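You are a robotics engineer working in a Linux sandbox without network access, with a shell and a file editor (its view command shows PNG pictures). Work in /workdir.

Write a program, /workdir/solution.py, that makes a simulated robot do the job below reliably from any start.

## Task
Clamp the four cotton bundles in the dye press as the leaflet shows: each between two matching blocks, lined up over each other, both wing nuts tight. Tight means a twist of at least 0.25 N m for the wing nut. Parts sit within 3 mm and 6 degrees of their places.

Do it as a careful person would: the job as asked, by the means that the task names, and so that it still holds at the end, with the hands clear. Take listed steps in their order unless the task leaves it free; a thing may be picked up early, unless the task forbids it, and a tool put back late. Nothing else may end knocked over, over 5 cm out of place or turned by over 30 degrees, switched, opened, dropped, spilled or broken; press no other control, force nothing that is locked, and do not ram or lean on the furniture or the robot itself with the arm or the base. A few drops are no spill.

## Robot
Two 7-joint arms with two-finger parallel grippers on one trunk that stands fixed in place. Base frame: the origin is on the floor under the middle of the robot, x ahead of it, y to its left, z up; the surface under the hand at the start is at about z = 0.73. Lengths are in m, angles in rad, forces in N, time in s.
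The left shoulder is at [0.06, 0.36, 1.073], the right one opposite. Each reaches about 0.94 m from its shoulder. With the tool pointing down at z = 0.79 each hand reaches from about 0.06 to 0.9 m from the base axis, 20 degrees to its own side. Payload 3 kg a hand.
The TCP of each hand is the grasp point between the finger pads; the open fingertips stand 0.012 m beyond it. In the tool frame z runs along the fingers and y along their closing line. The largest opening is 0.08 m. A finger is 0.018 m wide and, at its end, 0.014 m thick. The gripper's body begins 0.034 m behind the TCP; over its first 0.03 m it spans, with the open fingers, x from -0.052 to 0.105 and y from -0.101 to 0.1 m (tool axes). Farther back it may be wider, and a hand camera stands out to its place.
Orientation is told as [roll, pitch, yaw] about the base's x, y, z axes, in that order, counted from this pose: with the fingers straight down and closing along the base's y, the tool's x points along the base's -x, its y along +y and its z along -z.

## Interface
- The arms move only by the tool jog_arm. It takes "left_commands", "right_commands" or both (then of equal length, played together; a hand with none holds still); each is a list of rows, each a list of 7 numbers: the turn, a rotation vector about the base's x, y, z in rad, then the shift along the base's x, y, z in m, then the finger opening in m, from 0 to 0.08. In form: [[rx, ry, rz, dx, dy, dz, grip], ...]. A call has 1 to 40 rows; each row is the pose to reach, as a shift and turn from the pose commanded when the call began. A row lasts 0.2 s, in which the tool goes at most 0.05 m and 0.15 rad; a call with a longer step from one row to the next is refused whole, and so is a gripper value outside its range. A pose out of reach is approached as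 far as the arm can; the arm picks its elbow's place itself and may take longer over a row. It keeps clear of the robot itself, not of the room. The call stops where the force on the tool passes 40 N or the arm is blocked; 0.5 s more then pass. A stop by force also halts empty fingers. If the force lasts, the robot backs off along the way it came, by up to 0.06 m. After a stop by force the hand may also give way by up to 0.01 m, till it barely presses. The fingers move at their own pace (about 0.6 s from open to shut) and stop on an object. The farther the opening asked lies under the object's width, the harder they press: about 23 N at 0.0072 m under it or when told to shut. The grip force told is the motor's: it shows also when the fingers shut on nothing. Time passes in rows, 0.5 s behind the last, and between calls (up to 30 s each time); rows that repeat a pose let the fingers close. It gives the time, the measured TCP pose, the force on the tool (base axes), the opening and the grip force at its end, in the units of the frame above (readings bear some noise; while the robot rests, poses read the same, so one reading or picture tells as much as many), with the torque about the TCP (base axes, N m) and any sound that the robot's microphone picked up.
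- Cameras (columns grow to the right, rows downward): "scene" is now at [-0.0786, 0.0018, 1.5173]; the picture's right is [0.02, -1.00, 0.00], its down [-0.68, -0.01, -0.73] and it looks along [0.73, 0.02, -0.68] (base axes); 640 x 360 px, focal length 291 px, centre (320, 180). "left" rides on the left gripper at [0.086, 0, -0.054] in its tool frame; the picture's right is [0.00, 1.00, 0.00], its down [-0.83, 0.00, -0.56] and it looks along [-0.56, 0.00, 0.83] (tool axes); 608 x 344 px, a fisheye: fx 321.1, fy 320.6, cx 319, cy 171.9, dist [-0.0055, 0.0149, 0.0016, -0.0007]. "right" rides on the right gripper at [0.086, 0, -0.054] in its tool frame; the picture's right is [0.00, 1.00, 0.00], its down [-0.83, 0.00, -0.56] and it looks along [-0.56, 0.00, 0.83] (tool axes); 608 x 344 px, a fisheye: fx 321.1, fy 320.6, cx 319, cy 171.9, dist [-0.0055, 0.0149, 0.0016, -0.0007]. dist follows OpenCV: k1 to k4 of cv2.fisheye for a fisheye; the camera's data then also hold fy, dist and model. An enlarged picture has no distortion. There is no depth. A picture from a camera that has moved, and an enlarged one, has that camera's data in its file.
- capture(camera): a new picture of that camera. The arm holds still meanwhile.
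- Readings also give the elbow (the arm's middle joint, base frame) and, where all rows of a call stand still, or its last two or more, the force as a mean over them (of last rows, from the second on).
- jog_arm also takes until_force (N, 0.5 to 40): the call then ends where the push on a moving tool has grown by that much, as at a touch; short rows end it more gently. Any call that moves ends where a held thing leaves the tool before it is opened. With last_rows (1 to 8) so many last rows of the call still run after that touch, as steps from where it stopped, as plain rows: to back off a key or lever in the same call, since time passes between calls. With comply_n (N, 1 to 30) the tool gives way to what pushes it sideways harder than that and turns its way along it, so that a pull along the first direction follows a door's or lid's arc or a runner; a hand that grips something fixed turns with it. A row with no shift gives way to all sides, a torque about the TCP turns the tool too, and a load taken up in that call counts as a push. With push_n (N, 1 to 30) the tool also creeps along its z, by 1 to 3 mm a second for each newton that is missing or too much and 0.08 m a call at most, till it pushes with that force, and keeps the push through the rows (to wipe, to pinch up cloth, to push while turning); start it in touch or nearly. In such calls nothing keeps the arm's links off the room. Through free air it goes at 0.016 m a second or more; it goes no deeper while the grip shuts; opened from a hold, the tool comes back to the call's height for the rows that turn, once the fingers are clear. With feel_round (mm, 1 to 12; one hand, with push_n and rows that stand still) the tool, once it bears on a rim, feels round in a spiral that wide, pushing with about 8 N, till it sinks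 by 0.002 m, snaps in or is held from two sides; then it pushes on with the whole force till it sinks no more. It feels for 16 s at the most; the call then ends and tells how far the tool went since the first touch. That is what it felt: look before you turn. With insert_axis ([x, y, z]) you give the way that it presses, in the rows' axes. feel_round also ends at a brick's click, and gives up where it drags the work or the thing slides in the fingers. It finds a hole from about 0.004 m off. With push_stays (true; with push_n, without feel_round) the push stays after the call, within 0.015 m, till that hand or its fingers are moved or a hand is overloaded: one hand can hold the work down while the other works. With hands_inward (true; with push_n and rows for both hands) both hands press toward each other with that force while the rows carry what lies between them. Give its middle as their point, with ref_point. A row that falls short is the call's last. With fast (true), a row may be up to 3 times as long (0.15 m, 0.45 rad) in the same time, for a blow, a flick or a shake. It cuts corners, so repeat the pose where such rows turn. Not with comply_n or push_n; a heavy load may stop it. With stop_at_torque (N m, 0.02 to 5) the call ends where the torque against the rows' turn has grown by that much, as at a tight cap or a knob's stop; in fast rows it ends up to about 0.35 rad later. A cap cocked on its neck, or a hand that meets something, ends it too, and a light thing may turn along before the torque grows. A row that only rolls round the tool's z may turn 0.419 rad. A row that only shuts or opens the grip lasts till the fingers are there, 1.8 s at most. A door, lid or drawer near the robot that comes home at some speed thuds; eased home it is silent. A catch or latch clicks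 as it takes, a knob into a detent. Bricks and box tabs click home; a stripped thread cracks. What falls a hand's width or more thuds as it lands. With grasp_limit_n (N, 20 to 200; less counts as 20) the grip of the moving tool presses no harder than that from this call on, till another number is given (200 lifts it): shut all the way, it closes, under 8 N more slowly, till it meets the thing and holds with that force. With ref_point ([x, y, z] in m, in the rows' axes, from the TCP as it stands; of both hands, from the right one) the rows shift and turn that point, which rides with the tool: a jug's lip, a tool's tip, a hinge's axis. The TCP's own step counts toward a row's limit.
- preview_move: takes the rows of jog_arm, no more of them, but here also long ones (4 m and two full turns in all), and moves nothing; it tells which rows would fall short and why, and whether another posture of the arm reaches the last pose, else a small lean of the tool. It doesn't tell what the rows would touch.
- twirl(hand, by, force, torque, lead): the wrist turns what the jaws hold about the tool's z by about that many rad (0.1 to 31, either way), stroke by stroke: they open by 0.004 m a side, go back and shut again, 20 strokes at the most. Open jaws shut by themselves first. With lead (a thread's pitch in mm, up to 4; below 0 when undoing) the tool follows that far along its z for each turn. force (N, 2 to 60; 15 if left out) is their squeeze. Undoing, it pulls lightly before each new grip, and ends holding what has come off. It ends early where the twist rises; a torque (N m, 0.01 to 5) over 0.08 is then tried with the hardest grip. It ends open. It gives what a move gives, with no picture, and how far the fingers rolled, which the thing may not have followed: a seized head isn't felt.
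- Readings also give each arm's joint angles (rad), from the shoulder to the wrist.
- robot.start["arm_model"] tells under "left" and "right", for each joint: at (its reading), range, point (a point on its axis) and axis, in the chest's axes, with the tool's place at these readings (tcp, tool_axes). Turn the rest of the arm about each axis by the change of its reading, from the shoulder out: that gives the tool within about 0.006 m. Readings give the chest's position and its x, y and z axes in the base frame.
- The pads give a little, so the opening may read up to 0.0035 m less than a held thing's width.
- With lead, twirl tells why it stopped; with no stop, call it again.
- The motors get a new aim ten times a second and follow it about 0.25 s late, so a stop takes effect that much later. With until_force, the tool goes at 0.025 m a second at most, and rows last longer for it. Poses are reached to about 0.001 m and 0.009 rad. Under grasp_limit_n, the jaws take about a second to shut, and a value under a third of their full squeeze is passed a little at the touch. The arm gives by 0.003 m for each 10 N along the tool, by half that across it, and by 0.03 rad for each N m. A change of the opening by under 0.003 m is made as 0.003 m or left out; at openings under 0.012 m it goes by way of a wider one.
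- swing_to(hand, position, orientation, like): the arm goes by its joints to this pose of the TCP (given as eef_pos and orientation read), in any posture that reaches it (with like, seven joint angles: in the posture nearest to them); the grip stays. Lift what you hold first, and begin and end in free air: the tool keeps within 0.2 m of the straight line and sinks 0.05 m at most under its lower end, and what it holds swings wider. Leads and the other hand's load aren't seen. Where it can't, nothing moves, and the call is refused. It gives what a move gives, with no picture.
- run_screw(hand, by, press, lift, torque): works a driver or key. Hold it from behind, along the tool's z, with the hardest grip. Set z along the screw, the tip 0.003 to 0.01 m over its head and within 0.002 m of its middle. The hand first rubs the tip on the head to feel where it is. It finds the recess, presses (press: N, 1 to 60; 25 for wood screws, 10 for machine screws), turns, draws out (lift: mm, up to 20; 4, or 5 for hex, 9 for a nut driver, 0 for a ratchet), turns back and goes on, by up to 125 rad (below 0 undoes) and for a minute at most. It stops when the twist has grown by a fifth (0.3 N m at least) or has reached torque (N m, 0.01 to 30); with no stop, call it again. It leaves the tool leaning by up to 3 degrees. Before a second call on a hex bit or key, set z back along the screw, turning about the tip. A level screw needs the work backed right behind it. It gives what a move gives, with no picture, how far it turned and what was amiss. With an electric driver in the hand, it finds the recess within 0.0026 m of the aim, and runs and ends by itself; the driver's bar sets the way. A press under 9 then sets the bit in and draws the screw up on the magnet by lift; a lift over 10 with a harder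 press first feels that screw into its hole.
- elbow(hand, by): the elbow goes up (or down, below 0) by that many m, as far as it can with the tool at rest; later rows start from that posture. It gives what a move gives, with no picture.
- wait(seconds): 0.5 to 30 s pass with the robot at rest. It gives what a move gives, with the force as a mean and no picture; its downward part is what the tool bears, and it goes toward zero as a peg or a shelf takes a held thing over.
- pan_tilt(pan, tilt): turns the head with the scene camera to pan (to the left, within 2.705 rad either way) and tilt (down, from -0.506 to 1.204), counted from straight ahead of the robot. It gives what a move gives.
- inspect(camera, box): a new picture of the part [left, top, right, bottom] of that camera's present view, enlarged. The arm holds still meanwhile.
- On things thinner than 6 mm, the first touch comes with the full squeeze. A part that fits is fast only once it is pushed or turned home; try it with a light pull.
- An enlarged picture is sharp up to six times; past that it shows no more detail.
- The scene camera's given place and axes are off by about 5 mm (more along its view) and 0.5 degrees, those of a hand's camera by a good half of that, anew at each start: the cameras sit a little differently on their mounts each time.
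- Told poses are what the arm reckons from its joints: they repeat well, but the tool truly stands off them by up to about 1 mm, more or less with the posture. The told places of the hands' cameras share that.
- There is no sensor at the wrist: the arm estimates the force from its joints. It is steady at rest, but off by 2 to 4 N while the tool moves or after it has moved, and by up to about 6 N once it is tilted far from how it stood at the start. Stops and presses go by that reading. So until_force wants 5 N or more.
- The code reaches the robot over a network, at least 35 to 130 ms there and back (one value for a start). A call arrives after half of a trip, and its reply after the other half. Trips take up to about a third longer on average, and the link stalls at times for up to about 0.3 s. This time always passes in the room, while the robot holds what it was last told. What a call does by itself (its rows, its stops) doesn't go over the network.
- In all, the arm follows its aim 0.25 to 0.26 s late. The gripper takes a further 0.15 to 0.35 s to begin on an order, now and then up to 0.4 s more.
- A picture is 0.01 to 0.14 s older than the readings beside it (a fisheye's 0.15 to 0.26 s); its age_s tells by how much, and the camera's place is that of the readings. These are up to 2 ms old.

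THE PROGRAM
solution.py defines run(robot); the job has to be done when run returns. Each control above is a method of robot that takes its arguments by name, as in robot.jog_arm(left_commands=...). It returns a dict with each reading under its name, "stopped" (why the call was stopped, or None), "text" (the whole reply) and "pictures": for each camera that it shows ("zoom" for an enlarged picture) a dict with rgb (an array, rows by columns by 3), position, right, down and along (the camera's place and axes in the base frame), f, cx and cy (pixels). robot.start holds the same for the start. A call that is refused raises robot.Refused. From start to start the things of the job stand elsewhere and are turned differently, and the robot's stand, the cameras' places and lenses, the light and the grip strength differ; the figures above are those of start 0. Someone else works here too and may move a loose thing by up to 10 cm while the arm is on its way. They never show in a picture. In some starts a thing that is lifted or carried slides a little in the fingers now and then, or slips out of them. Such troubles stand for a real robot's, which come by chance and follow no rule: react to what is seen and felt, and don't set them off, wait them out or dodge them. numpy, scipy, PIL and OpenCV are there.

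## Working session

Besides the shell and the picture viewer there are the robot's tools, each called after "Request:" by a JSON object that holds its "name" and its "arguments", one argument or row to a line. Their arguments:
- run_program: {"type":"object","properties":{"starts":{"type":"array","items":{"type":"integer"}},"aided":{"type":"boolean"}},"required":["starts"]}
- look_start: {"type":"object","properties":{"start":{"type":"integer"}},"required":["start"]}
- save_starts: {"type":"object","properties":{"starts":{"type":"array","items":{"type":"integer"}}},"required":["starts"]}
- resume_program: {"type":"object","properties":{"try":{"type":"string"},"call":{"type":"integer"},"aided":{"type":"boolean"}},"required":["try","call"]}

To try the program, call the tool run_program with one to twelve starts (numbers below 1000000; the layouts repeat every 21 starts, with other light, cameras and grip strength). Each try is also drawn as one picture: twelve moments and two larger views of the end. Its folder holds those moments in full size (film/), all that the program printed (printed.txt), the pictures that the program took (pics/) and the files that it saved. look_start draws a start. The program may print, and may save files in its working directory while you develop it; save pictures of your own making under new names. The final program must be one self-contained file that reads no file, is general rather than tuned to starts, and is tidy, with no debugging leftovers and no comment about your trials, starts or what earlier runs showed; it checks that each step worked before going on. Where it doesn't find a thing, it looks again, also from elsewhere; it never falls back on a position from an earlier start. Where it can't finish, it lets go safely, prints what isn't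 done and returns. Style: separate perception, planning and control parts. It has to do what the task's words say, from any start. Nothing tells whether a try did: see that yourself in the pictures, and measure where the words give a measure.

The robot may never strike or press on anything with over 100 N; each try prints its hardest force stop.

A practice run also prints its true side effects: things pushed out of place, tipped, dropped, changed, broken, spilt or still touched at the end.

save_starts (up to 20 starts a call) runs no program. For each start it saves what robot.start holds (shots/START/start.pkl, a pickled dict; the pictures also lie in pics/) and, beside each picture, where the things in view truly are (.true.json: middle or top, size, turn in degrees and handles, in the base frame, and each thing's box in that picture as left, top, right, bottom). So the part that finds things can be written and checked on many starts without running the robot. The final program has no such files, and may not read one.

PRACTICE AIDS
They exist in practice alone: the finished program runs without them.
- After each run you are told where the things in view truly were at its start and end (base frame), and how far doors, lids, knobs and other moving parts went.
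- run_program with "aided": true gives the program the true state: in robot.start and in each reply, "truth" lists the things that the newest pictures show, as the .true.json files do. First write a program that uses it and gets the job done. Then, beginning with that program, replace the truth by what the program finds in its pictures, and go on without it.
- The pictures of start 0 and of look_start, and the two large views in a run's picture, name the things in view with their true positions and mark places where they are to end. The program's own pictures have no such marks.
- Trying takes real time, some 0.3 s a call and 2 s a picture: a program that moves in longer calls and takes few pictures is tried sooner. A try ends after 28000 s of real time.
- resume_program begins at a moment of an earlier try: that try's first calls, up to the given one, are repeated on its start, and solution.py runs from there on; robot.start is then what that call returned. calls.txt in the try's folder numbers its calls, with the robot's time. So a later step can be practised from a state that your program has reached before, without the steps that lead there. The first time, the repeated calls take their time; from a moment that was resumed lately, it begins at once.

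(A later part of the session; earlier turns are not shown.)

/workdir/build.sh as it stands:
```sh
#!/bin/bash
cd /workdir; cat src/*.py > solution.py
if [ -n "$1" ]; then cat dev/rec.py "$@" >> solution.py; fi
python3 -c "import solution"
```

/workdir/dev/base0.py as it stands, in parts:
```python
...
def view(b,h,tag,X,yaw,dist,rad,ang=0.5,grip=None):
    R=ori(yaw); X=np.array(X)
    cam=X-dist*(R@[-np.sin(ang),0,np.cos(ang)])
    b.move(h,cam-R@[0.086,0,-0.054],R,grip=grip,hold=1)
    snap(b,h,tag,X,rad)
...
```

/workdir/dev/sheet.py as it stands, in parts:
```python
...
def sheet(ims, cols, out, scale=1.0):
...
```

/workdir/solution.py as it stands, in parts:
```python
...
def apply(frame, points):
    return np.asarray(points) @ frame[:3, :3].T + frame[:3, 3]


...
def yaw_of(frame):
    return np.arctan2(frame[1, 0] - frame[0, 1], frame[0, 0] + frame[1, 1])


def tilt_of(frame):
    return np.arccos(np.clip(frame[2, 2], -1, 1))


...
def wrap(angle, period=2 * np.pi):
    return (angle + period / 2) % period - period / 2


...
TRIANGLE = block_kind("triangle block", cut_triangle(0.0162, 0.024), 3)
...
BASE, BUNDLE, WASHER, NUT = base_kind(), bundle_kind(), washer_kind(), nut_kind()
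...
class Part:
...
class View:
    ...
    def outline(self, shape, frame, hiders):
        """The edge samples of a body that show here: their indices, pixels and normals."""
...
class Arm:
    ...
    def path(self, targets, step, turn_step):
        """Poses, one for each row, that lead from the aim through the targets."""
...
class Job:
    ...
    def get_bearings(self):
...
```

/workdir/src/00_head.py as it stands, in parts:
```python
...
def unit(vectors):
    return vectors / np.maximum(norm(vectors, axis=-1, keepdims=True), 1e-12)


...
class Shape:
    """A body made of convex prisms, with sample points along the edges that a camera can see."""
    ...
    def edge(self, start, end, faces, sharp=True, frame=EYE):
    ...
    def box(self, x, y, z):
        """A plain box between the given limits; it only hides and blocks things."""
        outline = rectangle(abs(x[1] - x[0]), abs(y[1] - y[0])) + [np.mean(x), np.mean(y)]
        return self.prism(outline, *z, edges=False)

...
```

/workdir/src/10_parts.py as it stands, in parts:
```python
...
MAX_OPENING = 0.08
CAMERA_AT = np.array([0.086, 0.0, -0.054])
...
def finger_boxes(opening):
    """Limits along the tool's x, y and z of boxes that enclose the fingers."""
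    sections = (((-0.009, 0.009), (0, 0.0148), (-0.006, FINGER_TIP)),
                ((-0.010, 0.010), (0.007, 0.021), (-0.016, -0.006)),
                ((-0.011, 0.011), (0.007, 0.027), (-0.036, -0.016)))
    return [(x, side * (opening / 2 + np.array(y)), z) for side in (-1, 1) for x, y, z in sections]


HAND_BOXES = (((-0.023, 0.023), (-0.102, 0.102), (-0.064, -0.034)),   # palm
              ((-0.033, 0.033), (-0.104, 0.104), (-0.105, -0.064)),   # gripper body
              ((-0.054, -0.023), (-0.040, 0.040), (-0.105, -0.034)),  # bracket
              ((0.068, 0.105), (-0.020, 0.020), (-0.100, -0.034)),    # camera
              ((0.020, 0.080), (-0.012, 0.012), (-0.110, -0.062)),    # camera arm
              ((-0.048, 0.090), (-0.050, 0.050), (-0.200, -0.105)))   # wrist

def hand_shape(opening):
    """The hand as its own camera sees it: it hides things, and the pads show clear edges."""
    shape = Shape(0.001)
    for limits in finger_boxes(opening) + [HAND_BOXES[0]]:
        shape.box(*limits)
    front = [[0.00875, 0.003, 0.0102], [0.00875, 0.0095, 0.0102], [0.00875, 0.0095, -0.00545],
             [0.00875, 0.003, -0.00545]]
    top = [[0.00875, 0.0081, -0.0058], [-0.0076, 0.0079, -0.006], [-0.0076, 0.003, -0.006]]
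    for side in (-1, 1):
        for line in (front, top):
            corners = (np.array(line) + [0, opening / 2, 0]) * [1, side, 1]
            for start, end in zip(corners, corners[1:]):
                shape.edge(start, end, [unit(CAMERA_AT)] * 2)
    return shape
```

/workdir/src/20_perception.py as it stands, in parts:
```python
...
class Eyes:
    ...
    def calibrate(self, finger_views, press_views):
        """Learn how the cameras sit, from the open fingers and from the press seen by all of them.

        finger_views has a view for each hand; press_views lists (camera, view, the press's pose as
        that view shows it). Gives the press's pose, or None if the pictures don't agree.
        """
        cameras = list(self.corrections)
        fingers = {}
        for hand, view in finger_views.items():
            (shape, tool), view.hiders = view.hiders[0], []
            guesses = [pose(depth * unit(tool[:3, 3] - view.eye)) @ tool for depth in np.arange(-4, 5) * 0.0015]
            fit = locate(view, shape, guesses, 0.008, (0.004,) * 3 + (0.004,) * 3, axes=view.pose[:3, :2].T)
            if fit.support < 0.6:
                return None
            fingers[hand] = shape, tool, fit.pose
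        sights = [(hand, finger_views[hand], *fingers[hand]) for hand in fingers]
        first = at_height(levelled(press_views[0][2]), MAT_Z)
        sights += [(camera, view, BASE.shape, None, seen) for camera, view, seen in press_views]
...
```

```bash
cd /workdir && cat src/30_planning.py src/40_control.py src/50_job.py dev/rec.py dev/t_survey.py dev/sheet.py; nproc; free -g
```

```text
# ======================================================================================
# Planning
# ======================================================================================

UPPER_ARM, FOREARM, WRIST_OFFSET, TOOL_LENGTH = 0.3266, 0.3928, 0.088, 0.207
EASY_STRETCH, FULL_STRETCH = 0.706, 0.712
WRIST_MIDDLE, WRIST_RANGE = 0.785, 2.86
OVER_RODS = MAT_Z + ROD_TOP + 0.04


def shoulder(hand):
    return np.array([0.06, 0.36 * SIDE[hand], 1.073])


def bearing(hand, point):
    x, y = point[:2] - shoulder(hand)[:2]
    return np.arctan2(y, x)


def tool_pose(position, yaw, lean=(0, 0, 0)):
    """The tool pointing down at that yaw, then leant by a level rotation vector."""
    return pose(position, turn=lean) @ pose(yaw=yaw) @ DOWN


def yaw_and_lean(hand, tool):
    """The reverse of tool_pose, with the yaw counted so that it lies in the wrist's range."""
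    middle = bearing(hand, tool[:3, 3]) - SIDE[hand] * WRIST_MIDDLE
    yaw = middle + wrap(yaw_of(tool @ DOWN) - middle)
    return yaw, turn_of(tool @ DOWN @ pose(yaw=-yaw))


def posture(hand, tool):
    """With the elbow up: the wrist's distance from the shoulder, its roll off the middle, its bend."""
    axis, root = tool[:3, 2], shoulder(hand)
    flange, elbow = tool[:3, 3] - TOOL_LENGTH * axis, root
    for _ in range(3):
        outward = unit(flange - elbow - axis * (axis @ (flange - elbow)))
        wrist = flange - WRIST_OFFSET * outward
        stretch, line = norm(wrist - root), unit(wrist - root)
        along = min(UPPER_ARM, (stretch ** 2 + UPPER_ARM ** 2 - FOREARM ** 2) / (2 * stretch))
        elbow = root + along * line + np.sqrt(max(0, UPPER_ARM ** 2 - along ** 2)) * unit(UP - line * line[2])
    roll = np.arctan2(-outward @ tool[:3, 1], -outward @ tool[:3, 0])
    forearm = unit(wrist - elbow)
    return stretch, wrap(roll + SIDE[hand] * WRIST_MIDDLE), np.arctan2(forearm @ outward, forearm @ axis)


def reaches(hand, tool, limit=EASY_STRETCH, past_range=-0.1):
    """Whether the arm can take this pose; by its elbow the wrist gets a little past its range."""
    stretch, roll, bend = posture(hand, tool)
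    return 0.25 < stretch < limit and abs(roll) < WRIST_RANGE + past_range and bend > 0.1


def parking(hand):
    return tool_pose((0.40, 0.56 * SIDE[hand], 0.98), -0.3 * SIDE[hand])


def lookout(hand, point, yaw, height, slant=0.45):
    """A tool pose in reach whose camera sees the point from that high, about that far off plumb."""
    tool = tool_pose((0, 0, 0), yaw)
    tool[:3, 3] = point - apply(tool, CAMERA_AT + height * np.array([-np.tan(slant), 0, 1]))
    while posture(hand, tool)[0] > EASY_STRETCH - 0.005:
        tool[:2, 3] -= 0.01 * heading(bearing(hand, tool[:3, 3]))
    return tool


# ======================================================================================
# Control
# ======================================================================================

class Trouble(Exception):
    """A step didn't go as planned; after a new look it can be tried again."""


class Link:
    """The robot and its latest readings."""

    def __init__(self, robot):
        self.robot = robot
        self.readings = dict(robot.start)

    def call(self, name, **arguments):
        try:
            reply = getattr(self.robot, name)(**arguments)
        except self.robot.Refused as refusal:
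            raise Trouble(f"{name} was refused: {refusal}") from refusal
        self.readings.update(reply)
        return reply

    def tool(self, hand):
        turn = Rotation.from_euler("xyz", self.readings[hand + "_orientation"]).as_rotvec()
        return pose(self.readings[hand + "_eef_pos"], turn=turn) @ DOWN

    def width(self, hand):
        return self.readings[hand + "_grip_width"]


class Arm:
    """One arm. Rows count from the commanded pose, so that pose is kept here as the aim."""

    def __init__(self, link, hand):
        self.link, self.hand = link, hand
        self.aim = link.tool(hand)
        self.opening = min(MAX_OPENING, link.width(hand))

    @property
    def tool(self):
        return self.link.tool(self.hand)

    @property
    def width(self):
        return self.link.width(self.hand)

    @property
    def force(self):
        return np.array(self.link.readings[self.hand + "_contact_force"])

    @property
    def torque(self):
        return self.link.readings[self.hand + "_ft_torque"][2]

    def path(self, targets, step, turn_step):
        """Poses, one for each row, that lead from the aim through the targets."""
        poses, start = [], self.aim
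        for target in targets:
            (yaw0, lean0), (yaw1, lean1) = yaw_and_lean(self.hand, start), yaw_and_lean(self.hand, target)
            shift = target[:3, 3] - start[:3, 3]
            turn = abs(yaw1 - yaw0) + 1.8 * norm(lean1 - lean0)
            count = int(np.ceil(max(norm(shift) / step, turn / turn_step, 1)))
            poses += [tool_pose(start[:3, 3] + s * shift, yaw0 + s * (yaw1 - yaw0), lean0 + s * (lean1 - lean0))
                      for s in np.arange(1, count + 1) / count]
            start = target
        return poses

    def jog(self, rows, **options):
        rows = [[float(value) for value in (*row, self.opening)] for row in rows]
        return self.link.call("jog_arm", **{self.hand + "_commands": rows}, **options)["stopped"]

    def follow(self, poses, **options):
        """Go through the poses; gives why the arm stopped short, or None."""
        while poses:
            rows, start = [], self.aim
            for frame in poses[:40]:
                turn = turn_of(frame @ inv(start))
                if norm(turn) > 2.95:
                    break
                rows.append(np.r_[turn, frame[:3, 3] - start[:3, 3]])
            stopped = self.jog(rows, **options)
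            self.aim, poses = poses[len(rows) - 1], poses[len(rows):]
            miss = inv(self.aim) @ self.tool
            if stopped or norm(miss[:3, 3]) > 0.008 or norm(turn_of(miss)) > 0.06:
                self.aim = self.tool
                if stopped and "row's line" in stopped and norm(rows[-1][:3]) < 0.01:
                    line = unit(rows[-1][3:])
                    self.aim = pose(line * (line @ (self.tool[:3, 3] - start[:3, 3]))) @ start
                return stopped or "the arm fell short of its aim"
        return None

    def move(self, *targets, step=0.045, turn_step=0.14, **options):
        """Go through free air and come to rest."""
        stopped = self.follow(self.path(targets, step, turn_step) + [targets[-1]], **options)
        if stopped:
            raise Trouble(stopped)

    def steady(self):
        """In free air: let the reckoned aim drift toward the measured pose, so that errors fade."""
        self.aim = moved(self.aim, 0.25 * np.r_[(self.tool - self.aim)[:3, 3], turn_of(self.tool @ inv(self.aim))])

    def feel(self, target, force=7.0, creep=0.004):
        """Go straight to the target, the last bit slowly; gives whether it touched on the way."""
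        way = target[:3, 3] - self.aim[:3, 3]
        poses = self.path([pose(-min(creep, norm(way)) * unit(way)) @ target], 0.005, 0.05)
        poses += [pose(-left * unit(way)) @ target for left in np.arange(0, min(creep, norm(way)), 0.001)[::-1]]
        stopped = self.follow(poses, until_force=force)
        if stopped and "force" not in stopped:
            raise Trouble(stopped)
        return bool(stopped)

    def grip(self, opening):
        self.opening = float(np.clip(opening, 0, MAX_OPENING))
        self.jog([np.zeros(6)])


# ======================================================================================
# The job
# ======================================================================================

class Job:
    def __init__(self, robot):
        self.link = Link(robot)
        self.eyes = Eyes(self.link)
        self.arms = {hand: Arm(self.link, hand) for hand in HANDS}

    def park(self, *hands):
        for hand in hands or HANDS:
            arm = self.arms[hand]
            if norm(arm.aim - parking(hand)) > 0.03:
                arm.move(at_height(arm.aim, max(arm.aim[2, 3], OVER_RODS)), parking(hand))

    def get_bearings(self):
        self.park()
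        mat = self.eyes.mat()
        press = self.eyes.survey("scene", mat, wanted=[BASE])[0].pose
        fingers, sights = {}, []
        loose = (0.01, 0.01, 0.005, 0.01, 0.01, 0.05)
        for hand in HANDS:
            arm = self.arms[hand]
            arm.opening = MAX_OPENING
            for turn in (0.0, 1.6):
                middle = apply(press, UP * BASE_TOP)
                arm.move(lookout(hand, middle, bearing(hand, middle) - SIDE[hand] * (turn - 0.4), 0.30))
                view = self.eyes.look_at(hand, (BASE.shape, press))
                fit = locate(view, BASE.shape, swivelled(press, (-0.02, 0, 0.02)), 0.03, loose)
                print(hand, fit.support)
                sights.append((hand, view, fit.pose))
            fingers[hand] = self.eyes.look(hand, apply(arm.tool, hand_shape(MAX_OPENING).points))
            self.park(hand)
        view = self.eyes.look_at("scene", (BASE.shape, press))
        sights.append(("scene", view, locate(view, BASE.shape, [press], 0.005, loose).pose))
        self.press = self.eyes.calibrate(fingers, sights)
        self.mat = self.eyes.mat()
        self.parts = self.eyes.survey("scene", self.mat, [(BASE.shape, self.press)])


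def run(robot):
    Job(robot).get_bearings()

# ---- dev: recorder
import pickle, time
class Rec:
    def __init__(s, robot):
        s.r=robot; s.start=robot.start; s.Refused=robot.Refused; s.n=0; s.f=open('rec.pkl','wb'); pickle.dump(dict(robot.start),s.f); s.truth=robot.start.get('truth')
    def __getattr__(s,name):
        def f(**kw):
            s.n+=1; r=getattr(s.r,name)(**kw); o=dict(r)
            o['pictures']={c:{**p,'rgb':cv2.imencode('.png',p['rgb'],[cv2.IMWRITE_PNG_COMPRESSION,1])[1]} for c,p in r['pictures'].items()}
            pickle.dump((name,kw,o),s.f); s.f.flush()
            if r.get('truth'): s.truth=r['truth']
            return r
        return f
def report(job,truth):
    out=[]
    for p in job.parts+[Part(BASE,job.press)]:
        c=apply(p.pose,[0,0.0039 if p.kind is TRIANGLE else 0,0])
        t=min(truth,key=lambda t:norm(np.array(t['centre'][:2])-c[:2])); d=c[:2]-t['centre'][:2]
        if norm(d)<0.015: out.append((norm(d)*1000,0 if p.kind.is_round else abs(np.degrees(wrap(yaw_of(p.pose)-np.radians(t['yaw']),2*np.pi/p.kind.folds))),p.kind.name not in t['name']))
        else: print('  ',p.kind.name,np.round(p.middle,3),round(tilt_of(p.pose),2),end=';')
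    print('\nparts',len(job.parts),'max mm/deg/wrong',np.round(np.max(out,0),1),'press',np.round(out[-1],1))
def run(robot):
    t=time.process_time(); job=Job(Rec(robot) if not hasattr(robot,'replay') else robot); job.get_bearings(); report(job,robot.start['truth']); print('cpu',round(time.process_time()-t))
    return job
import sys, cv2, numpy as np
def sheet(ims, cols, out, scale=1.0):
    ims=[cv2.imread(i) if isinstance(i,str) else i for i in ims]
    h=max(i.shape[0] for i in ims); w=max(i.shape[1] for i in ims)
    rows=(len(ims)+cols-1)//cols
    S=np.zeros((rows*h,cols*w,3),np.uint8)
    for k,i in enumerate(ims):
        S[(k//cols)*h:(k//cols)*h+i.shape[0],(k%cols)*w:(k%cols)*w+i.shape[1]]=i
    if scale!=1: S=cv2.resize(S,None,fx=scale,fy=scale,interpolation=cv2.INTER_AREA if scale<1 else cv2.INTER_CUBIC)
    cv2.imwrite(out,S)
if __name__=='__main__':
    sheet(sys.argv[3:], int(sys.argv[2]), sys.argv[1])
2
               total        used        free      shared  buff/cache   available
Mem:               3           0           3           0           0           3
Swap:              0           0           0
```

View /workdir/start0/pics/000_scene.png

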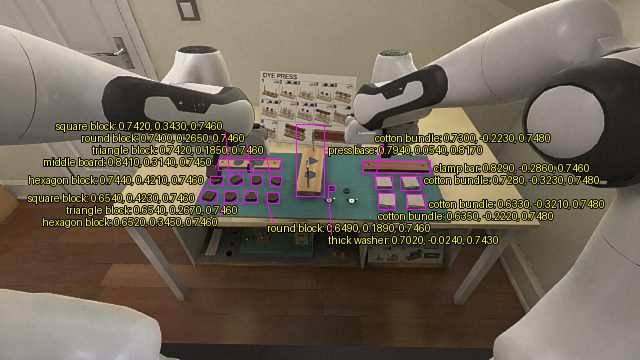

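```bash
cd /workdir && ls runs/008_start4 runs/008_start4/pics && cat runs/008_start4/calls.txt | cut -c1-150 && cat dev/core0.py | grep -n "def draw" -A14; ls shots/0 shots/0/pics; python3 - <<'E'
import json
t=json.load(open('/workdir/shots/4/pics/000_scene.true.json'))
print(type(t)); 
for x in (t if isinstance(t,list) else t.get('things',[])): print(x)
E
```

```text
runs/008_start4:
calls.txt
film
film.png
pics
printed.txt
solution.py

runs/008_start4/pics:
000_left.json
000_left.png
000_right.json
000_right.png
000_scene.json
000_scene.png
004_scene.json
004_scene.png
005_zoom.json
005_zoom.png
006_zoom.json
006_zoom.png
007_zoom.json
007_zoom.png
009_zoom.json
009_zoom.png
012_zoom.json
012_zoom.png
013_zoom.json
013_zoom.png
017_zoom.json
017_zoom.png
019_zoom.json
019_zoom.png
020_zoom.json
020_zoom.png
023_zoom.json
023_zoom.png
024_scene.json
024_scene.png
025_zoom.json
025_zoom.png
026_zoom.json
026_zoom.png
1 2.9 s jog_arm
2 5.7 s jog_arm
3 5.8 s capture
4 5.9 s inspect
5 6.0 s inspect
6 6.4 s inspect
7 10.5 s jog_arm
8 10.6 s inspect
9 13.8 s jog_arm
10 13.9 s inspect
11 14.1 s inspect
12 17.9 s jog_arm
13 21.9 s jog_arm
14 22.0 s inspect
15 25.3 s jog_arm
16 25.4 s inspect
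17 25.5 s inspect
18 29.4 s jog_arm
19 29.4 s inspect
20 29.6 s capture
21 29.8 s inspect
22 29.9 s inspect
76:def draw(v,items,img=None):
77-    img=np.ascontiguousarray(v.rgb[:,:,::-1]) if img is None else img
78-    for shape,T in items:
79-        k=shape.visible(apply(inv(T),v.pose[:3,3]))
80-        for u in v.project(apply(T,shape.P[k])):
81-            if np.abs(u).max()<3000: cv2.circle(img,tuple(np.round(u*16).astype(int).tolist()),16,(255,0,255),-1,cv2.LINE_AA,4)
82-    return img
83-def adjust(x,free,build,Ls,prior={},verbose=True):
84-    """build(x) -> list of (view, campose, shape, T)"""
85-    x=dict(x); x0=dict(x)
86-    for L in Ls:
87-        items=build(x); M=[]
88-        for v,C,sh,T in items:
89-            v.pose=C; M.append(match(v,sh,T,max(2.5,L*v.f/np.linalg.norm(C[:3,3]-T[:3,3]))))
90-        def res(items): return np.concatenate([((v.project(apply(T,sh.P[k]),C)-u)*n).sum(1) for (v,C,sh,T),(k,u,n) in zip(items,M)])
shots/0:
pics
start.pkl

shots/0/pics:
000_left.json
000_left.png
000_left.true.json
000_right.json
000_right.png
000_right.true.json
000_scene.json
000_scene.png
000_scene.true.json
<class 'dict'>
{'name': 'press base', 'centre': [0.83, -0.04, 0.817], 'size': [0.26, 0.09, 0.157], 'yaw': -90.0, 'tilt': 0, 'foot_top_z': [0.739, 0.896], 'box': [307, 145, 363, 179]}
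{'name': 'middle board', 'centre': [0.888, 0.26, 0.745], 'size': [0.26, 0.056, 0.012], 'yaw': -90.0, 'tilt': 0, 'foot_top_z': [0.739, 0.751], 'box': [295, 159, 301, 168]}
{'name': 'clamp bar', 'centre': [0.891, -0.34, 0.746], 'size': [0.26, 0.056, 0.014], 'yaw': -90.0, 'tilt': 0, 'foot_top_z': [0.739, 0.753], 'box': [367, 160, 378, 169]}
{'name': 'triangle block', 'centre': [0.702, 0.209, 0.746], 'size': [0.046, 0.04, 0.014], 'yaw': -90.0, 'tilt': 0, 'foot_top_z': [0.739, 0.753], 'box': [274, 184, 285, 193]}
{'name': 'triangle block', 'centre': [0.792, 0.129, 0.746], 'size': [0.046, 0.04, 0.014], 'yaw': -120.0, 'tilt': 0, 'foot_top_z': [0.739, 0.753], 'box': [294, 172, 303, 180]}
{'name': 'cotton bundle', 'centre': [0.696, -0.281, 0.748], 'size': [0.056, 0.056, 0.019], 'yaw': -96.0, 'tilt': 0, 'foot_top_z': [0.739, 0.758], 'box': [382, 186, 396, 198]}
{'name': 'hexagon block', 'centre': [0.788, 0.365, 0.746], 'size': [0.048, 0.042, 0.014], 'yaw': -65.0, 'tilt': 0, 'foot_top_z': [0.739, 0.753]}
{'name': 'hexagon block', 'centre': [0.698, 0.287, 0.746], 'size': [0.048, 0.042, 0.014], 'yaw': -95.0, 'tilt': 0, 'foot_top_z': [0.739, 0.753], 'box': [258, 184, 268, 193]}
{'name': 'cotton bundle', 'centre': [0.696, -0.381, 0.748], 'size': [0.056, 0.056, 0.019], 'yaw': -92.0, 'tilt': 0, 'foot_top_z': [0.739, 0.758], 'box': [404, 186, 420, 198]}
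{'name': 'round block', 'centre': [0.788, 0.209, 0.746], 'size': [0.042, 0.042, 0.014], 'yaw': -40.0, 'tilt': 0, 'foot_top_z': [0.739, 0.753]}
{'name': 'round block', 'centre': [0.699, 0.131, 0.746], 'size': [0.042, 0.042, 0.014], 'yaw': -70.0, 'tilt': 0, 'foot_top_z': [0.739, 0.753], 'box': [292, 185, 302, 194]}
{'name': 'cotton bundle', 'centre': [0.791, -0.28, 0.748], 'size': [0.056, 0.056, 0.019], 'yaw': -88.0, 'tilt': 0, 'foot_top_z': [0.739, 0.758], 'box': [378, 172, 393, 183]}
{'name': 'square block', 'centre': [0.698, 0.365, 0.746], 'size': [0.038, 0.038, 0.014], 'yaw': -15.0, 'tilt': 0, 'foot_top_z': [0.739, 0.753], 'box': [239, 184, 249, 193]}
{'name': 'square block', 'centre': [0.788, 0.287, 0.746], 'size': [0.038, 0.038, 0.014], 'yaw': -45.0, 'tilt': 0, 'foot_top_z': [0.739, 0.753], 'box': [261, 175, 272, 180]}
{'name': 'cotton bundle', 'centre': [0.791, -0.38, 0.748], 'size': [0.056, 0.056, 0.019], 'yaw': -84.0, 'tilt': 0, 'foot_top_z': [0.739, 0.758], 'box': [399, 172, 415, 184]}
{'name': 'thick washer', 'centre': [0.698, 0.011, 0.743], 'size': [0.026, 0.026, 0.008], 'yaw': 71.0, 'tilt': 0, 'foot_top_z': [0.739, 0.747]}
```

```bash
cd /workdir && find / -name "rec.pkl" 2>/dev/null; ls -la runs/006_start5 runs/007* | head -40; cat runs/008_start4/printed.txt; cat runs/008_start4/pics/009_zoom.json; df -h /workdir
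```

```text
runs/006_start5:
total 50424
drwxr-xr-x  4 agent agent     4096 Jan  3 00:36 .
drwxr-xr-x 16 agent agent     4096 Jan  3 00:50 ..
-rw-r--r--  1 agent agent     1583 Jan  1  1970 calls.txt
drwxr-xr-x  2 agent agent     4096 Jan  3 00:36 film
-rw-r--r--  1 agent agent  1473425 Jan  1  1970 film.png
-rw-r--r--  1 agent agent 50125743 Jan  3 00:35 log.pkl
drwxr-xr-x  2 agent agent     4096 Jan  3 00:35 pics
-rw-r--r--  1 agent agent      372 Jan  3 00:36 printed.txt
-rw-r--r--  1 agent agent     4835 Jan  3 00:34 solution.py

runs/007_start5:
total 1468
drwxr-xr-x  4 agent agent    4096 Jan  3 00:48 .
drwxr-xr-x 16 agent agent    4096 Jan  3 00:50 ..
-rw-r--r--  1 agent agent     720 Jan  1  1970 calls.txt
drwxr-xr-x  2 agent agent    4096 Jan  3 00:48 film
-rw-r--r--  1 agent agent 1470052 Jan  1  1970 film.png
drwxr-xr-x  2 agent agent    4096 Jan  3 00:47 pics
-rw-r--r--  1 agent agent    3508 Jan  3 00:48 printed.txt
-rw-r--r--  1 agent agent    4507 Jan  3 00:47 solution.py
left 0.9760147601476015
left 0.9743589743589743
right 0.9688644688644689
right 0.9577464788732394
Traceback (most recent call last):
  File "solution.py", line 1054, in run
    t=time.process_time(); job=Job(Rec(robot) if not hasattr(robot,'replay') else robot); job.get_bearings(); report(job,robot.start['truth']); print('cpu',round(time.process_time()-t))
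                                                                                          ~~~~~~~~~~~~~~~~^^
  File "solution.py", line 1026, in get_bearings
    self.parts = self.eyes.survey("scene", self.mat, [(BASE.shape, self.press)])
                 ~~~~~~~~~~~~~~~~^^^^^^^^^^^^^^^^^^^^^^^^^^^^^^^^^^^^^^^^^^^^^^^
  File "solution.py", line 735, in survey
    clutter.erase(body)
    ~~~~~~~~~~~~~^^^^^^
  File "solution.py", line 629, in erase
    self.mask[cv2.dilate(self.silhouette(body), np.ones((size, size), np.uint8)) > 0] = 0
                         ~~~~~~~~~~~~~~~^^^^^^
  File "solution.py", line 619, in silhouette
    cv2.fillConvexPoly(image, cv2.convexHull(self.cells(apply(frame, corners))), 1)
                                                        ~~~~~^^^^^^^^^^^^^^^^
  File "solution.py", line 33, in apply
    return np.asarray(points) @ frame[:3, :3].T + frame[:3, 3]
                                ~~~~~^^^^^^^^
TypeError: 'NoneType' object is not subscriptable
{"position": [0.6509, -0.0021, 1.0656], "right": [0.0703, 0.9975, -0.0019], "down": [0.8253, -0.0572, 0.5618], "along": [0.5603, -0.041, -0.8273], "f": 580.8, "cx": 341.3, "cy": 298.2, "age_s": 0.23}Filesystem      Size  Used Avail Use% Mounted on
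/dev/vda        252G  1.5G   80G   2% /
```

```bash
cd /workdir && grep -n "pkl" runs/*/solution.py | head; ls runs/*/ | head -80 | tr '\n' ' '; grep -n "rec.pkl" runs/008_start4/solution.py | cut -c1-100
```

```text
runs/006_start5/solution.py:40:    pickle.dump(LOG,open('log.pkl','wb'))
runs/007_start5/solution.py:40:    pickle.dump(LOG,open('log.pkl','wb'))
runs/008_start4/solution.py:1036:        s.r=robot; s.start=robot.start; s.Refused=robot.Refused; s.n=0; s.f=open('rec.pkl','wb'); pickle.dump(dict(robot.start),s.f); s.truth=robot.start.get('truth')
runs/002_start0/: calls.txt film film.png pics printed.txt solution.py  runs/003_start5/: calls.txt film film.png pics printed.txt solution.py  runs/004_start1/: calls.txt film film.png pics printed.txt solution.py  runs/004_start2/: calls.txt film film.png pics printed.txt solution.py  runs/004_start3/: calls.txt film film.png pics printed.txt solution.py  runs/004_start4/: calls.txt film film.png pics printed.txt solution.py  runs/004_start6/: calls.txt film film.png pics printed.txt solution.py  runs/004_start7/: calls.txt film film.png pics printed.txt solution.py  runs/004_start8/: calls.txt film film.png pics printed.txt solution.py  runs/004_start9/: calls.txt film film.png pics printed.txt solution.py  1036:        s.r=robot; s.start=robot.start; s.Refused=robot.Refused; s.n=0; s.f=open('rec.pkl','wb'
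```

```bash
cd /workdir && cat > dev/rec.py <<'E'


# ---- dev: recorder
import pickle, time, traceback
class Rec:
    def __init__(s, robot):
        s.r=robot; s.start=robot.start; s.Refused=robot.Refused; s.n=0; s.f=open('rec.pkl','wb'); pickle.dump(dict(robot.start),s.f); s.truth=robot.start.get('truth')
    def __getattr__(s,name):
        def f(**kw):
            s.n+=1
            try: r=getattr(s.r,name)(**kw)
            except s.Refused as e:
                pickle.dump((name,kw,str(e)),s.f); raise
            o=dict(r)
            o['pictures']={c:{**p,'rgb':cv2.imencode('.png',p['rgb'],[cv2.IMWRITE_PNG_COMPRESSION,1])[1]} for c,p in r['pictures'].items()}
            pickle.dump((name,kw,o),s.f); s.f.flush()
            if r.get('truth'): s.truth=r['truth']
            return r
        return f
def run(robot):
    try: main(Rec(robot))
    except Exception: print(traceback.format_exc()[-900:]); raise SystemExit(1)
E
cat > dev/t_survey.py <<'E'
def report(job,truth):
    out=[]
    for p in job.parts+[Part(BASE,job.press)]:
        c=apply(p.pose,[0,0.0039 if p.kind is TRIANGLE else 0,0])
        t=min(truth,key=lambda t:norm(np.array(t['centre'][:2])-c[:2])); d=c[:2]-t['centre'][:2]
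        if norm(d)<0.015: out.append((norm(d)*1000,0 if p.kind.is_round else abs(np.degrees(wrap(yaw_of(p.pose)-np.radians(t['yaw']),2*np.pi/p.kind.folds))),p.kind.name not in t['name']))
        else: print('  ',p.kind.name,np.round(p.middle,3),round(tilt_of(p.pose),2),end=';')
    print('\nparts',len(job.parts),'max mm/deg/wrong',np.round(np.max(out,0),1),'press',np.round(out[-1],1))
def main(robot):
    global job
    t=time.process_time(); job=Job(robot); job.get_bearings(); report(job,robot.start['truth']); print('cpu',round(time.process_time()-t))
E
cat > dev/replay.py <<'E'
"""offline replay of a recorded run: R=Replay('runs/009_start4'); S.main(R)"""
import sys, pickle, cv2, numpy as np
sys.path.insert(0,'/workdir'); sys.path.insert(0,'/workdir/dev')
import solution as S
from sheet import sheet
class End(BaseException): pass
def load(folder):
    f=open(folder+'/rec.pkl','rb'); start=pickle.load(f); log=[]
    while True:
        try: log.append(pickle.load(f))
        except Exception: break
    return start,log
def decode(o):
    o=dict(o); o['pictures']={c:{**p,'rgb':cv2.imdecode(p['rgb'],1)} for c,p in o['pictures'].items()}; return o
class Replay:
    class Refused(Exception): pass
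    def __init__(s,folder,stop=None,strict=False):
        s.start,s.log=load(folder); s.n=0; s.stop=stop; s.strict=strict; s.truth=s.start.get('truth')
    def __getattr__(s,name):
        def f(**kw):
            if s.n>=len(s.log) or s.n==s.stop: raise End('end of log')
            n,k,o=s.log[s.n]
            if n!=name or k.get('camera')!=kw.get('camera'): raise End(f'diverged at {s.n+1}: {name} vs {n}')
            if 'box' in k and np.abs(np.array(k['box'])-kw['box']).max()>12: print('box differs at',s.n+1,k['box'],kw['box'])
            s.n+=1
            if isinstance(o,str): raise s.Refused(o)
            if o.get('truth'): s.truth=o['truth']
            return decode(o)
        return f
def draw(view,bodies,hiders=(),scale=1,colour=(255,0,255),img=None,label=None):
    if img is None:
        img=np.ascontiguousarray(np.clip(view.rgb,0,255).astype(np.uint8)[:,:,::-1])
        if scale!=1: img=cv2.resize(img,None,fx=scale,fy=scale,interpolation=cv2.INTER_CUBIC)
    for shape,T in bodies:
        _,px,_=view.outline(shape,T,hiders)
        for u in px: cv2.circle(img,tuple(np.round(((u+.5)*scale-.5)*16).astype(int).tolist()),12,colour,-1,cv2.LINE_AA,4)
    if label: cv2.putText(img,label,(4,16),0,0.55,(0,255,255),1,cv2.LINE_AA)
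    return img
CALLS=[]
def spy():
    """record every locate() call: (view, shape, guesses, fit, hiders)"""
    orig=S.locate
    def locate(view,shape,guesses,span,*a,**k):
        fit=orig(view,shape,guesses,span,*a,**k); CALLS.append((view,shape,guesses,fit,k.get('hiders',a[1] if len(a)>1 else ()))); return fit
    S.locate=locate
E
./build.sh dev/t_survey.py
```

```text
(no output)
```

Request:
{"name": "run_program", "arguments": {
  "starts": [4],
  "aided": true
}}

```text
start 4: the program crashed; ended at 30 s after 22 calls; force stops 0; side effects: none; picture: runs/009_start4/film.png
truly, at the start (base frame, m): press base middle [0.83, -0.04, 0.817], turned -90.0 degrees; middle board middle [0.888, 0.26, 0.745], turned -90.0 degrees; clamp bar middle [0.891, -0.34, 0.746], turned -90.0 degrees; triangle block middle [0.702, 0.209, 0.746], turned -90.0 degrees; triangle block middle [0.792, 0.129, 0.746], turned -120.0 degrees; cotton bundle middle [0.696, -0.281, 0.748], turned -96.0 degrees; hexagon block middle [0.788, 0.365, 0.746], turned -65.0 degrees; hexagon block middle [0.698, 0.287, 0.746], turned -95.0 degrees; cotton bundle middle [0.696, -0.381, 0.748], turned -92.0 degrees; round block middle [0.788, 0.209, 0.746], turned -40.0 degrees; round block middle [0.699, 0.131, 0.746], turned -70.0 degrees; cotton bundle middle [0.791, -0.28, 0.748], turned -88.0 degrees; square block middle [0.698, 0.365, 0.746], turned -15.0 degrees; square block middle [0.788, 0.287, 0.746], turned -45.0 degrees; cotton bundle middle [0.791, -0.38, 0.748], turned -84.0 degrees; thick washer middle [0.698, 0.011, 0.743], turned 71.0 degrees
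truly, at the end (base frame, m): press base middle [0.83, -0.04, 0.817], turned -90.0 degrees; middle board middle [0.888, 0.26, 0.745], turned -90.0 degrees; clamp bar middle [0.891, -0.34, 0.746], turned -90.0 degrees; triangle block middle [0.702, 0.209, 0.746], turned -90.0 degrees; triangle block middle [0.792, 0.129, 0.746], turned -120.0 degrees; cotton bundle middle [0.696, -0.281, 0.748], turned -96.0 degrees; hexagon block middle [0.788, 0.365, 0.746], turned -65.0 degrees; hexagon block middle [0.698, 0.287, 0.746], turned -95.0 degrees; cotton bundle middle [0.696, -0.381, 0.748], turned -92.0 degrees; round block middle [0.788, 0.209, 0.746], turned -40.0 degrees; round block middle [0.699, 0.131, 0.746], turned -70.0 degrees; cotton bundle middle [0.791, -0.28, 0.748], turned -88.0 degrees; square block middle [0.698, 0.365, 0.746], turned -15.0 degrees; square block middle [0.788, 0.287, 0.746], turned -45.0 degrees; cotton bundle middle [0.791, -0.38, 0.748], turned -84.0 degrees; thick washer middle [0.698, 0.011, 0.743], turned 71.0 degrees
left 0.9796672828096118
left 0.9692307692307692
right 0.9633699633699634
right 0.9575757575757575
~~~~~~~~~~~^^
  File "solution.py", line 1026, in get_bearings
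    self.parts = self.eyes.survey("scene", self.mat, [(BASE.shape, self.press)])
                 ~~~~~~~~~~~~~~~~^^^^^^^^^^^^^^^^^^^^^^^^^^^^^^^^^^^^^^^^^^^^^^^
  File "solution.py", line 735, in survey
    clutter.erase(body)
    ~~~~~~~~~~~~~^^^^^^
  File "solution.py", line 629, in erase
    self.mask[cv2.dilate(self.silhouette(body), np.ones((size, size), np.uint8)) > 0] = 0
                         ~~~~~~~~~~~~~~~^^^^^^
  File "solution.py", line 619, in silhouette
    cv2.fillConvexPoly(image, cv2.convexHull(self.cells(apply(frame, corners))), 1)
                                                        ~~~~~^^^^^^^^^^^^^^^^
  File "solution.py", line 33, in apply
    return np.asarray(points) @ frame[:3, :3].T + frame[:3, 3]
                                ~~~~~^^^^^^^^
TypeError: 'NoneType' object is not subscriptable
```

```bash
cd /workdir && ls -la runs/009_start4/ && cat > /tmp/a.py <<'E'
import sys; sys.path.insert(0,'/workdir/dev')
from replay import *
spy()
oa=S.adjust
def adj(scene,spread,reaches):
    n,f=oa(scene,spread,reaches)
    if len(spread)>6: print('calib',[round(x.support,2) for x in f]); print(np.round(n.reshape(-1,6)*1000,1))
    return n,f
S.adjust=adj
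R=Replay('runs/009_start4')
try: S.main(R)
except BaseException as e: print('END',repr(e))
ims=[draw(v,[(sh,f.pose)],label=f'{i} {f.support:.2f}') for i,(v,sh,g,f,h) in enumerate(CALLS)]
print([round(c[3].support,2) for c in CALLS])
sheet([ims[i] for i in (2,3,4,5,6,7)],3,'/tmp/s.png',0.7)
E
python3 /tmp/a.py
```

```text
total 8980
drwxr-xr-x  4 agent agent    4096 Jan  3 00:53 .
drwxr-xr-x 17 agent agent    4096 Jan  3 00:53 ..
-rw-r--r--  1 agent agent     381 Jan  1  1970 calls.txt
drwxr-xr-x  2 agent agent    4096 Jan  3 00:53 film
-rw-r--r--  1 agent agent 1184779 Jan  1  1970 film.png
drwxr-xr-x  2 agent agent    4096 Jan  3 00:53 pics
-rw-r--r--  1 agent agent     999 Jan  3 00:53 printed.txt
-rw-r--r--  1 agent agent 7930107 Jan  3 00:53 rec.pkl
-rw-r--r--  1 agent agent   47273 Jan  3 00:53 solution.py
left 0.9796672828096118
left 0.9692307692307692
right 0.9633699633699634
right 0.9575757575757575
END TypeError("'NoneType' object is not subscriptable")
[1.0, 0.98, 0.98, 0.97, 0.96, 0.96, 0.98, 0.0, 1.0]
```

View /tmp/s.png

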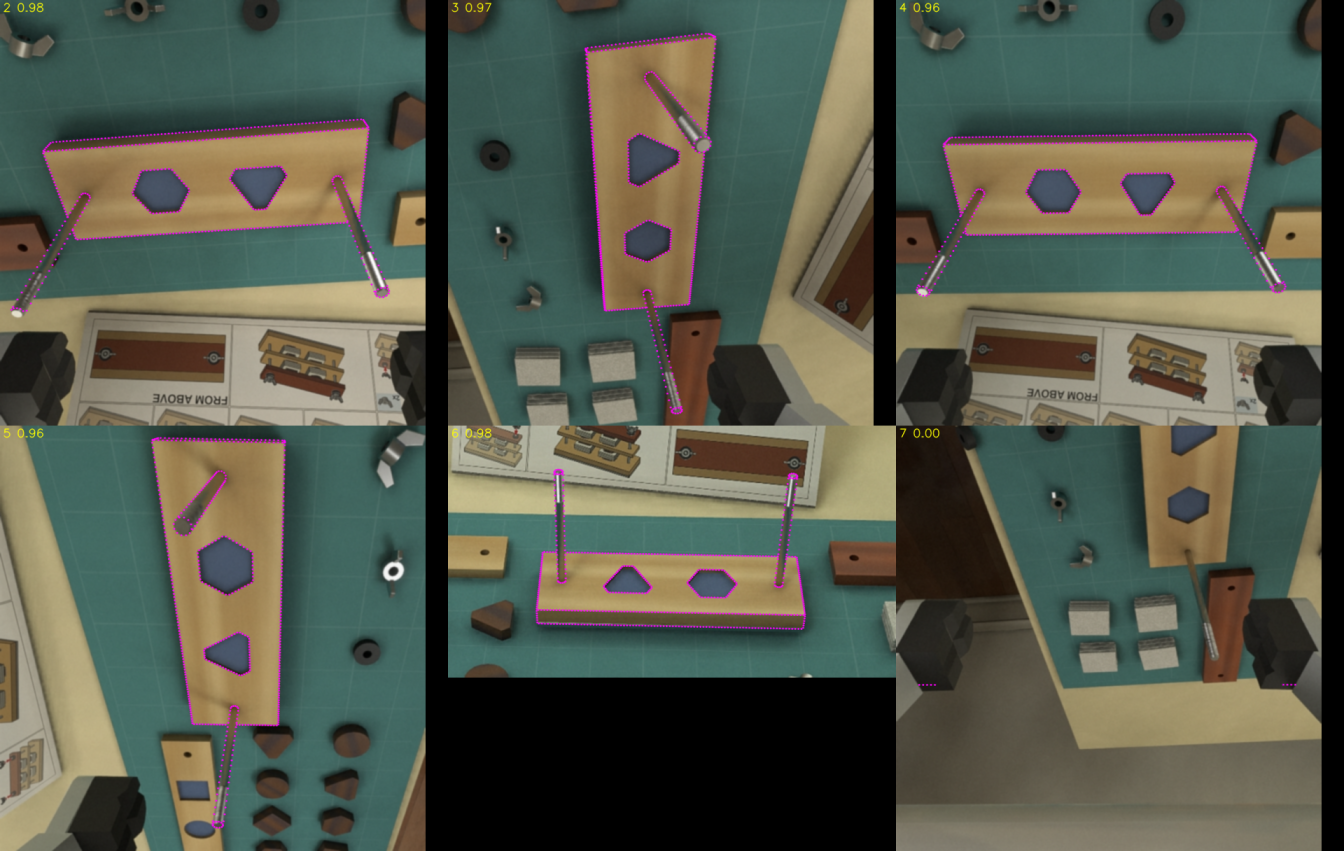

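```bash
cd /workdir && python3 - <<'E'
import re
p='src/10_parts.py'; s=open(p).read()
a=s.index('def hand_shape')
s=s[:a]+'''def hand_shape(opening):
    """The parts of the hand that hide things from its own camera."""
    shape = Shape(0.001)
    for limits in finger_boxes(opening) + [HAND_BOXES[0]]:
        shape.box(*limits)
    return shape


def pad_shape(opening):
    """The edges of the finger pads that show in the hand's own camera."""
    shape = Shape(0.001)
    front = [[0.00875, 0.003, 0.0102], [0.00875, 0.0095, 0.0102], [0.00875, 0.0095, -0.00545],
             [0.00875, 0.003, -0.00545]]
    top = [[0.00875, 0.0081, -0.0058], [-0.0076, 0.0079, -0.006], [-0.0076, 0.003, -0.006]]
    for side in (-1, 1):
        for line in (front, top):
            corners = (np.array(line) + [0, opening / 2, 0]) * [1, side, 1]
            for start, end in zip(corners, corners[1:]):
                shape.edge(start, end, [unit(CAMERA_AT)] * 2)
    return shape


'''
open(p,'w').write(s)
p='src/20_perception.py'; s=open(p).read()
s=s.replace("(shape, tool), view.hiders = view.hiders[0], []","shape, tool, view.hiders = pad_shape(MAX_OPENING), view.hiders[0][1], []")
open(p,'w').write(s)
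E
./build.sh dev/t_survey.py; sed -i 's/sheet(\[ims.*/sheet([draw(v,[(sh,f.pose)],scale=2)[440:820] for v,sh,g,f,h in CALLS[7:9]],1,"\/tmp\/s.png",1)/' /tmp/a.py; python3 /tmp/a.py
```

```text
left 0.9796672828096118
left 0.9692307692307692
END ValueError('zero-size array to reduction operation maximum which has no identity')
[1.0, 0.98, 0.98, 0.97]Traceback (most recent call last):
  File "/tmp/a.py", line 15, in <module>
    sheet([draw(v,[(sh,f.pose)],scale=2)[440:820] for v,sh,g,f,h in CALLS[7:9]],1,"/tmp/s.png",1)
    ~~~~~^^^^^^^^^^^^^^^^^^^^^^^^^^^^^^^^^^^^^^^^^^^^^^^^^^^^^^^^^^^^^^^^^^^^^^^^^^^^^^^^^^^^^^^^
  File "/workdir/dev/sheet.py", line 4, in sheet
    h=max(i.shape[0] for i in ims); w=max(i.shape[1] for i in ims)
ValueError: max() iterable argument is empty
```

```bash
cd /workdir && sed -i 's/apply(arm.tool, hand_shape(MAX_OPENING).points)/apply(arm.tool, pad_shape(MAX_OPENING).points)/' src/50_job.py && ./build.sh dev/t_survey.py; python3 /tmp/a.py
```

```text
left 0.9796672828096118
left 0.9692307692307692
right 0.9633699633699634
right 0.9575757575757575
calib [0.96, 0.97, 0.98, 0.97, 0.96, 0.96, 0.98]
[[ 0.2 -1.2 -0.1 -1.  -0.2  1. ]
 [ 0.2  0.  -0.   0.7 -0.8  1.8]
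 [ 0.1  0.  -0.   0.7 -0.7  1.1]
 [-0.1 -0.1 -0.1 -0.  -0.  -1.7]
 [ 0.   0.   0.   0.   0.   0. ]
 [ 0.   0.   0.   0.   0.   0. ]
 [-0.1  0.  -0.  -0.3 -0.2 -0.1]
 [ 0.1  0.1 -0.2  0.  -0.   0.3]
 [-0.1  0.1 -0.   0.  -0.2  0.1]
 [ 0.1 -0.2 -0.1 -0.   0.4 -0.2]
 [-0.   0.  -0.  -0.  -0.   0. ]]
END End('end of log')
[1.0, 0.98, 0.98, 0.97, 0.96, 0.96, 0.98, 0.98, 0.97, 1.0]
```

View /tmp/s.png

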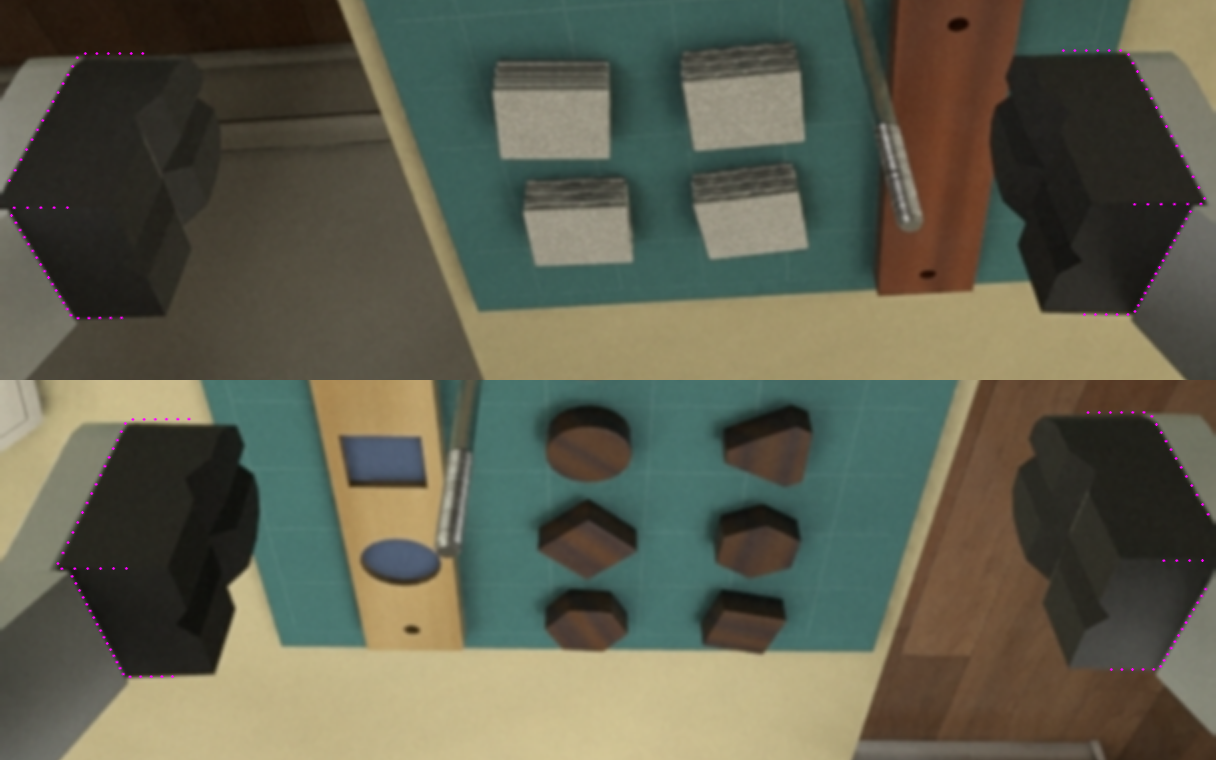

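```bash
cd /workdir && sed -i '/print(hand, fit.support)/d' src/50_job.py && ./build.sh dev/t_survey.py
```

```text
(no output)
```

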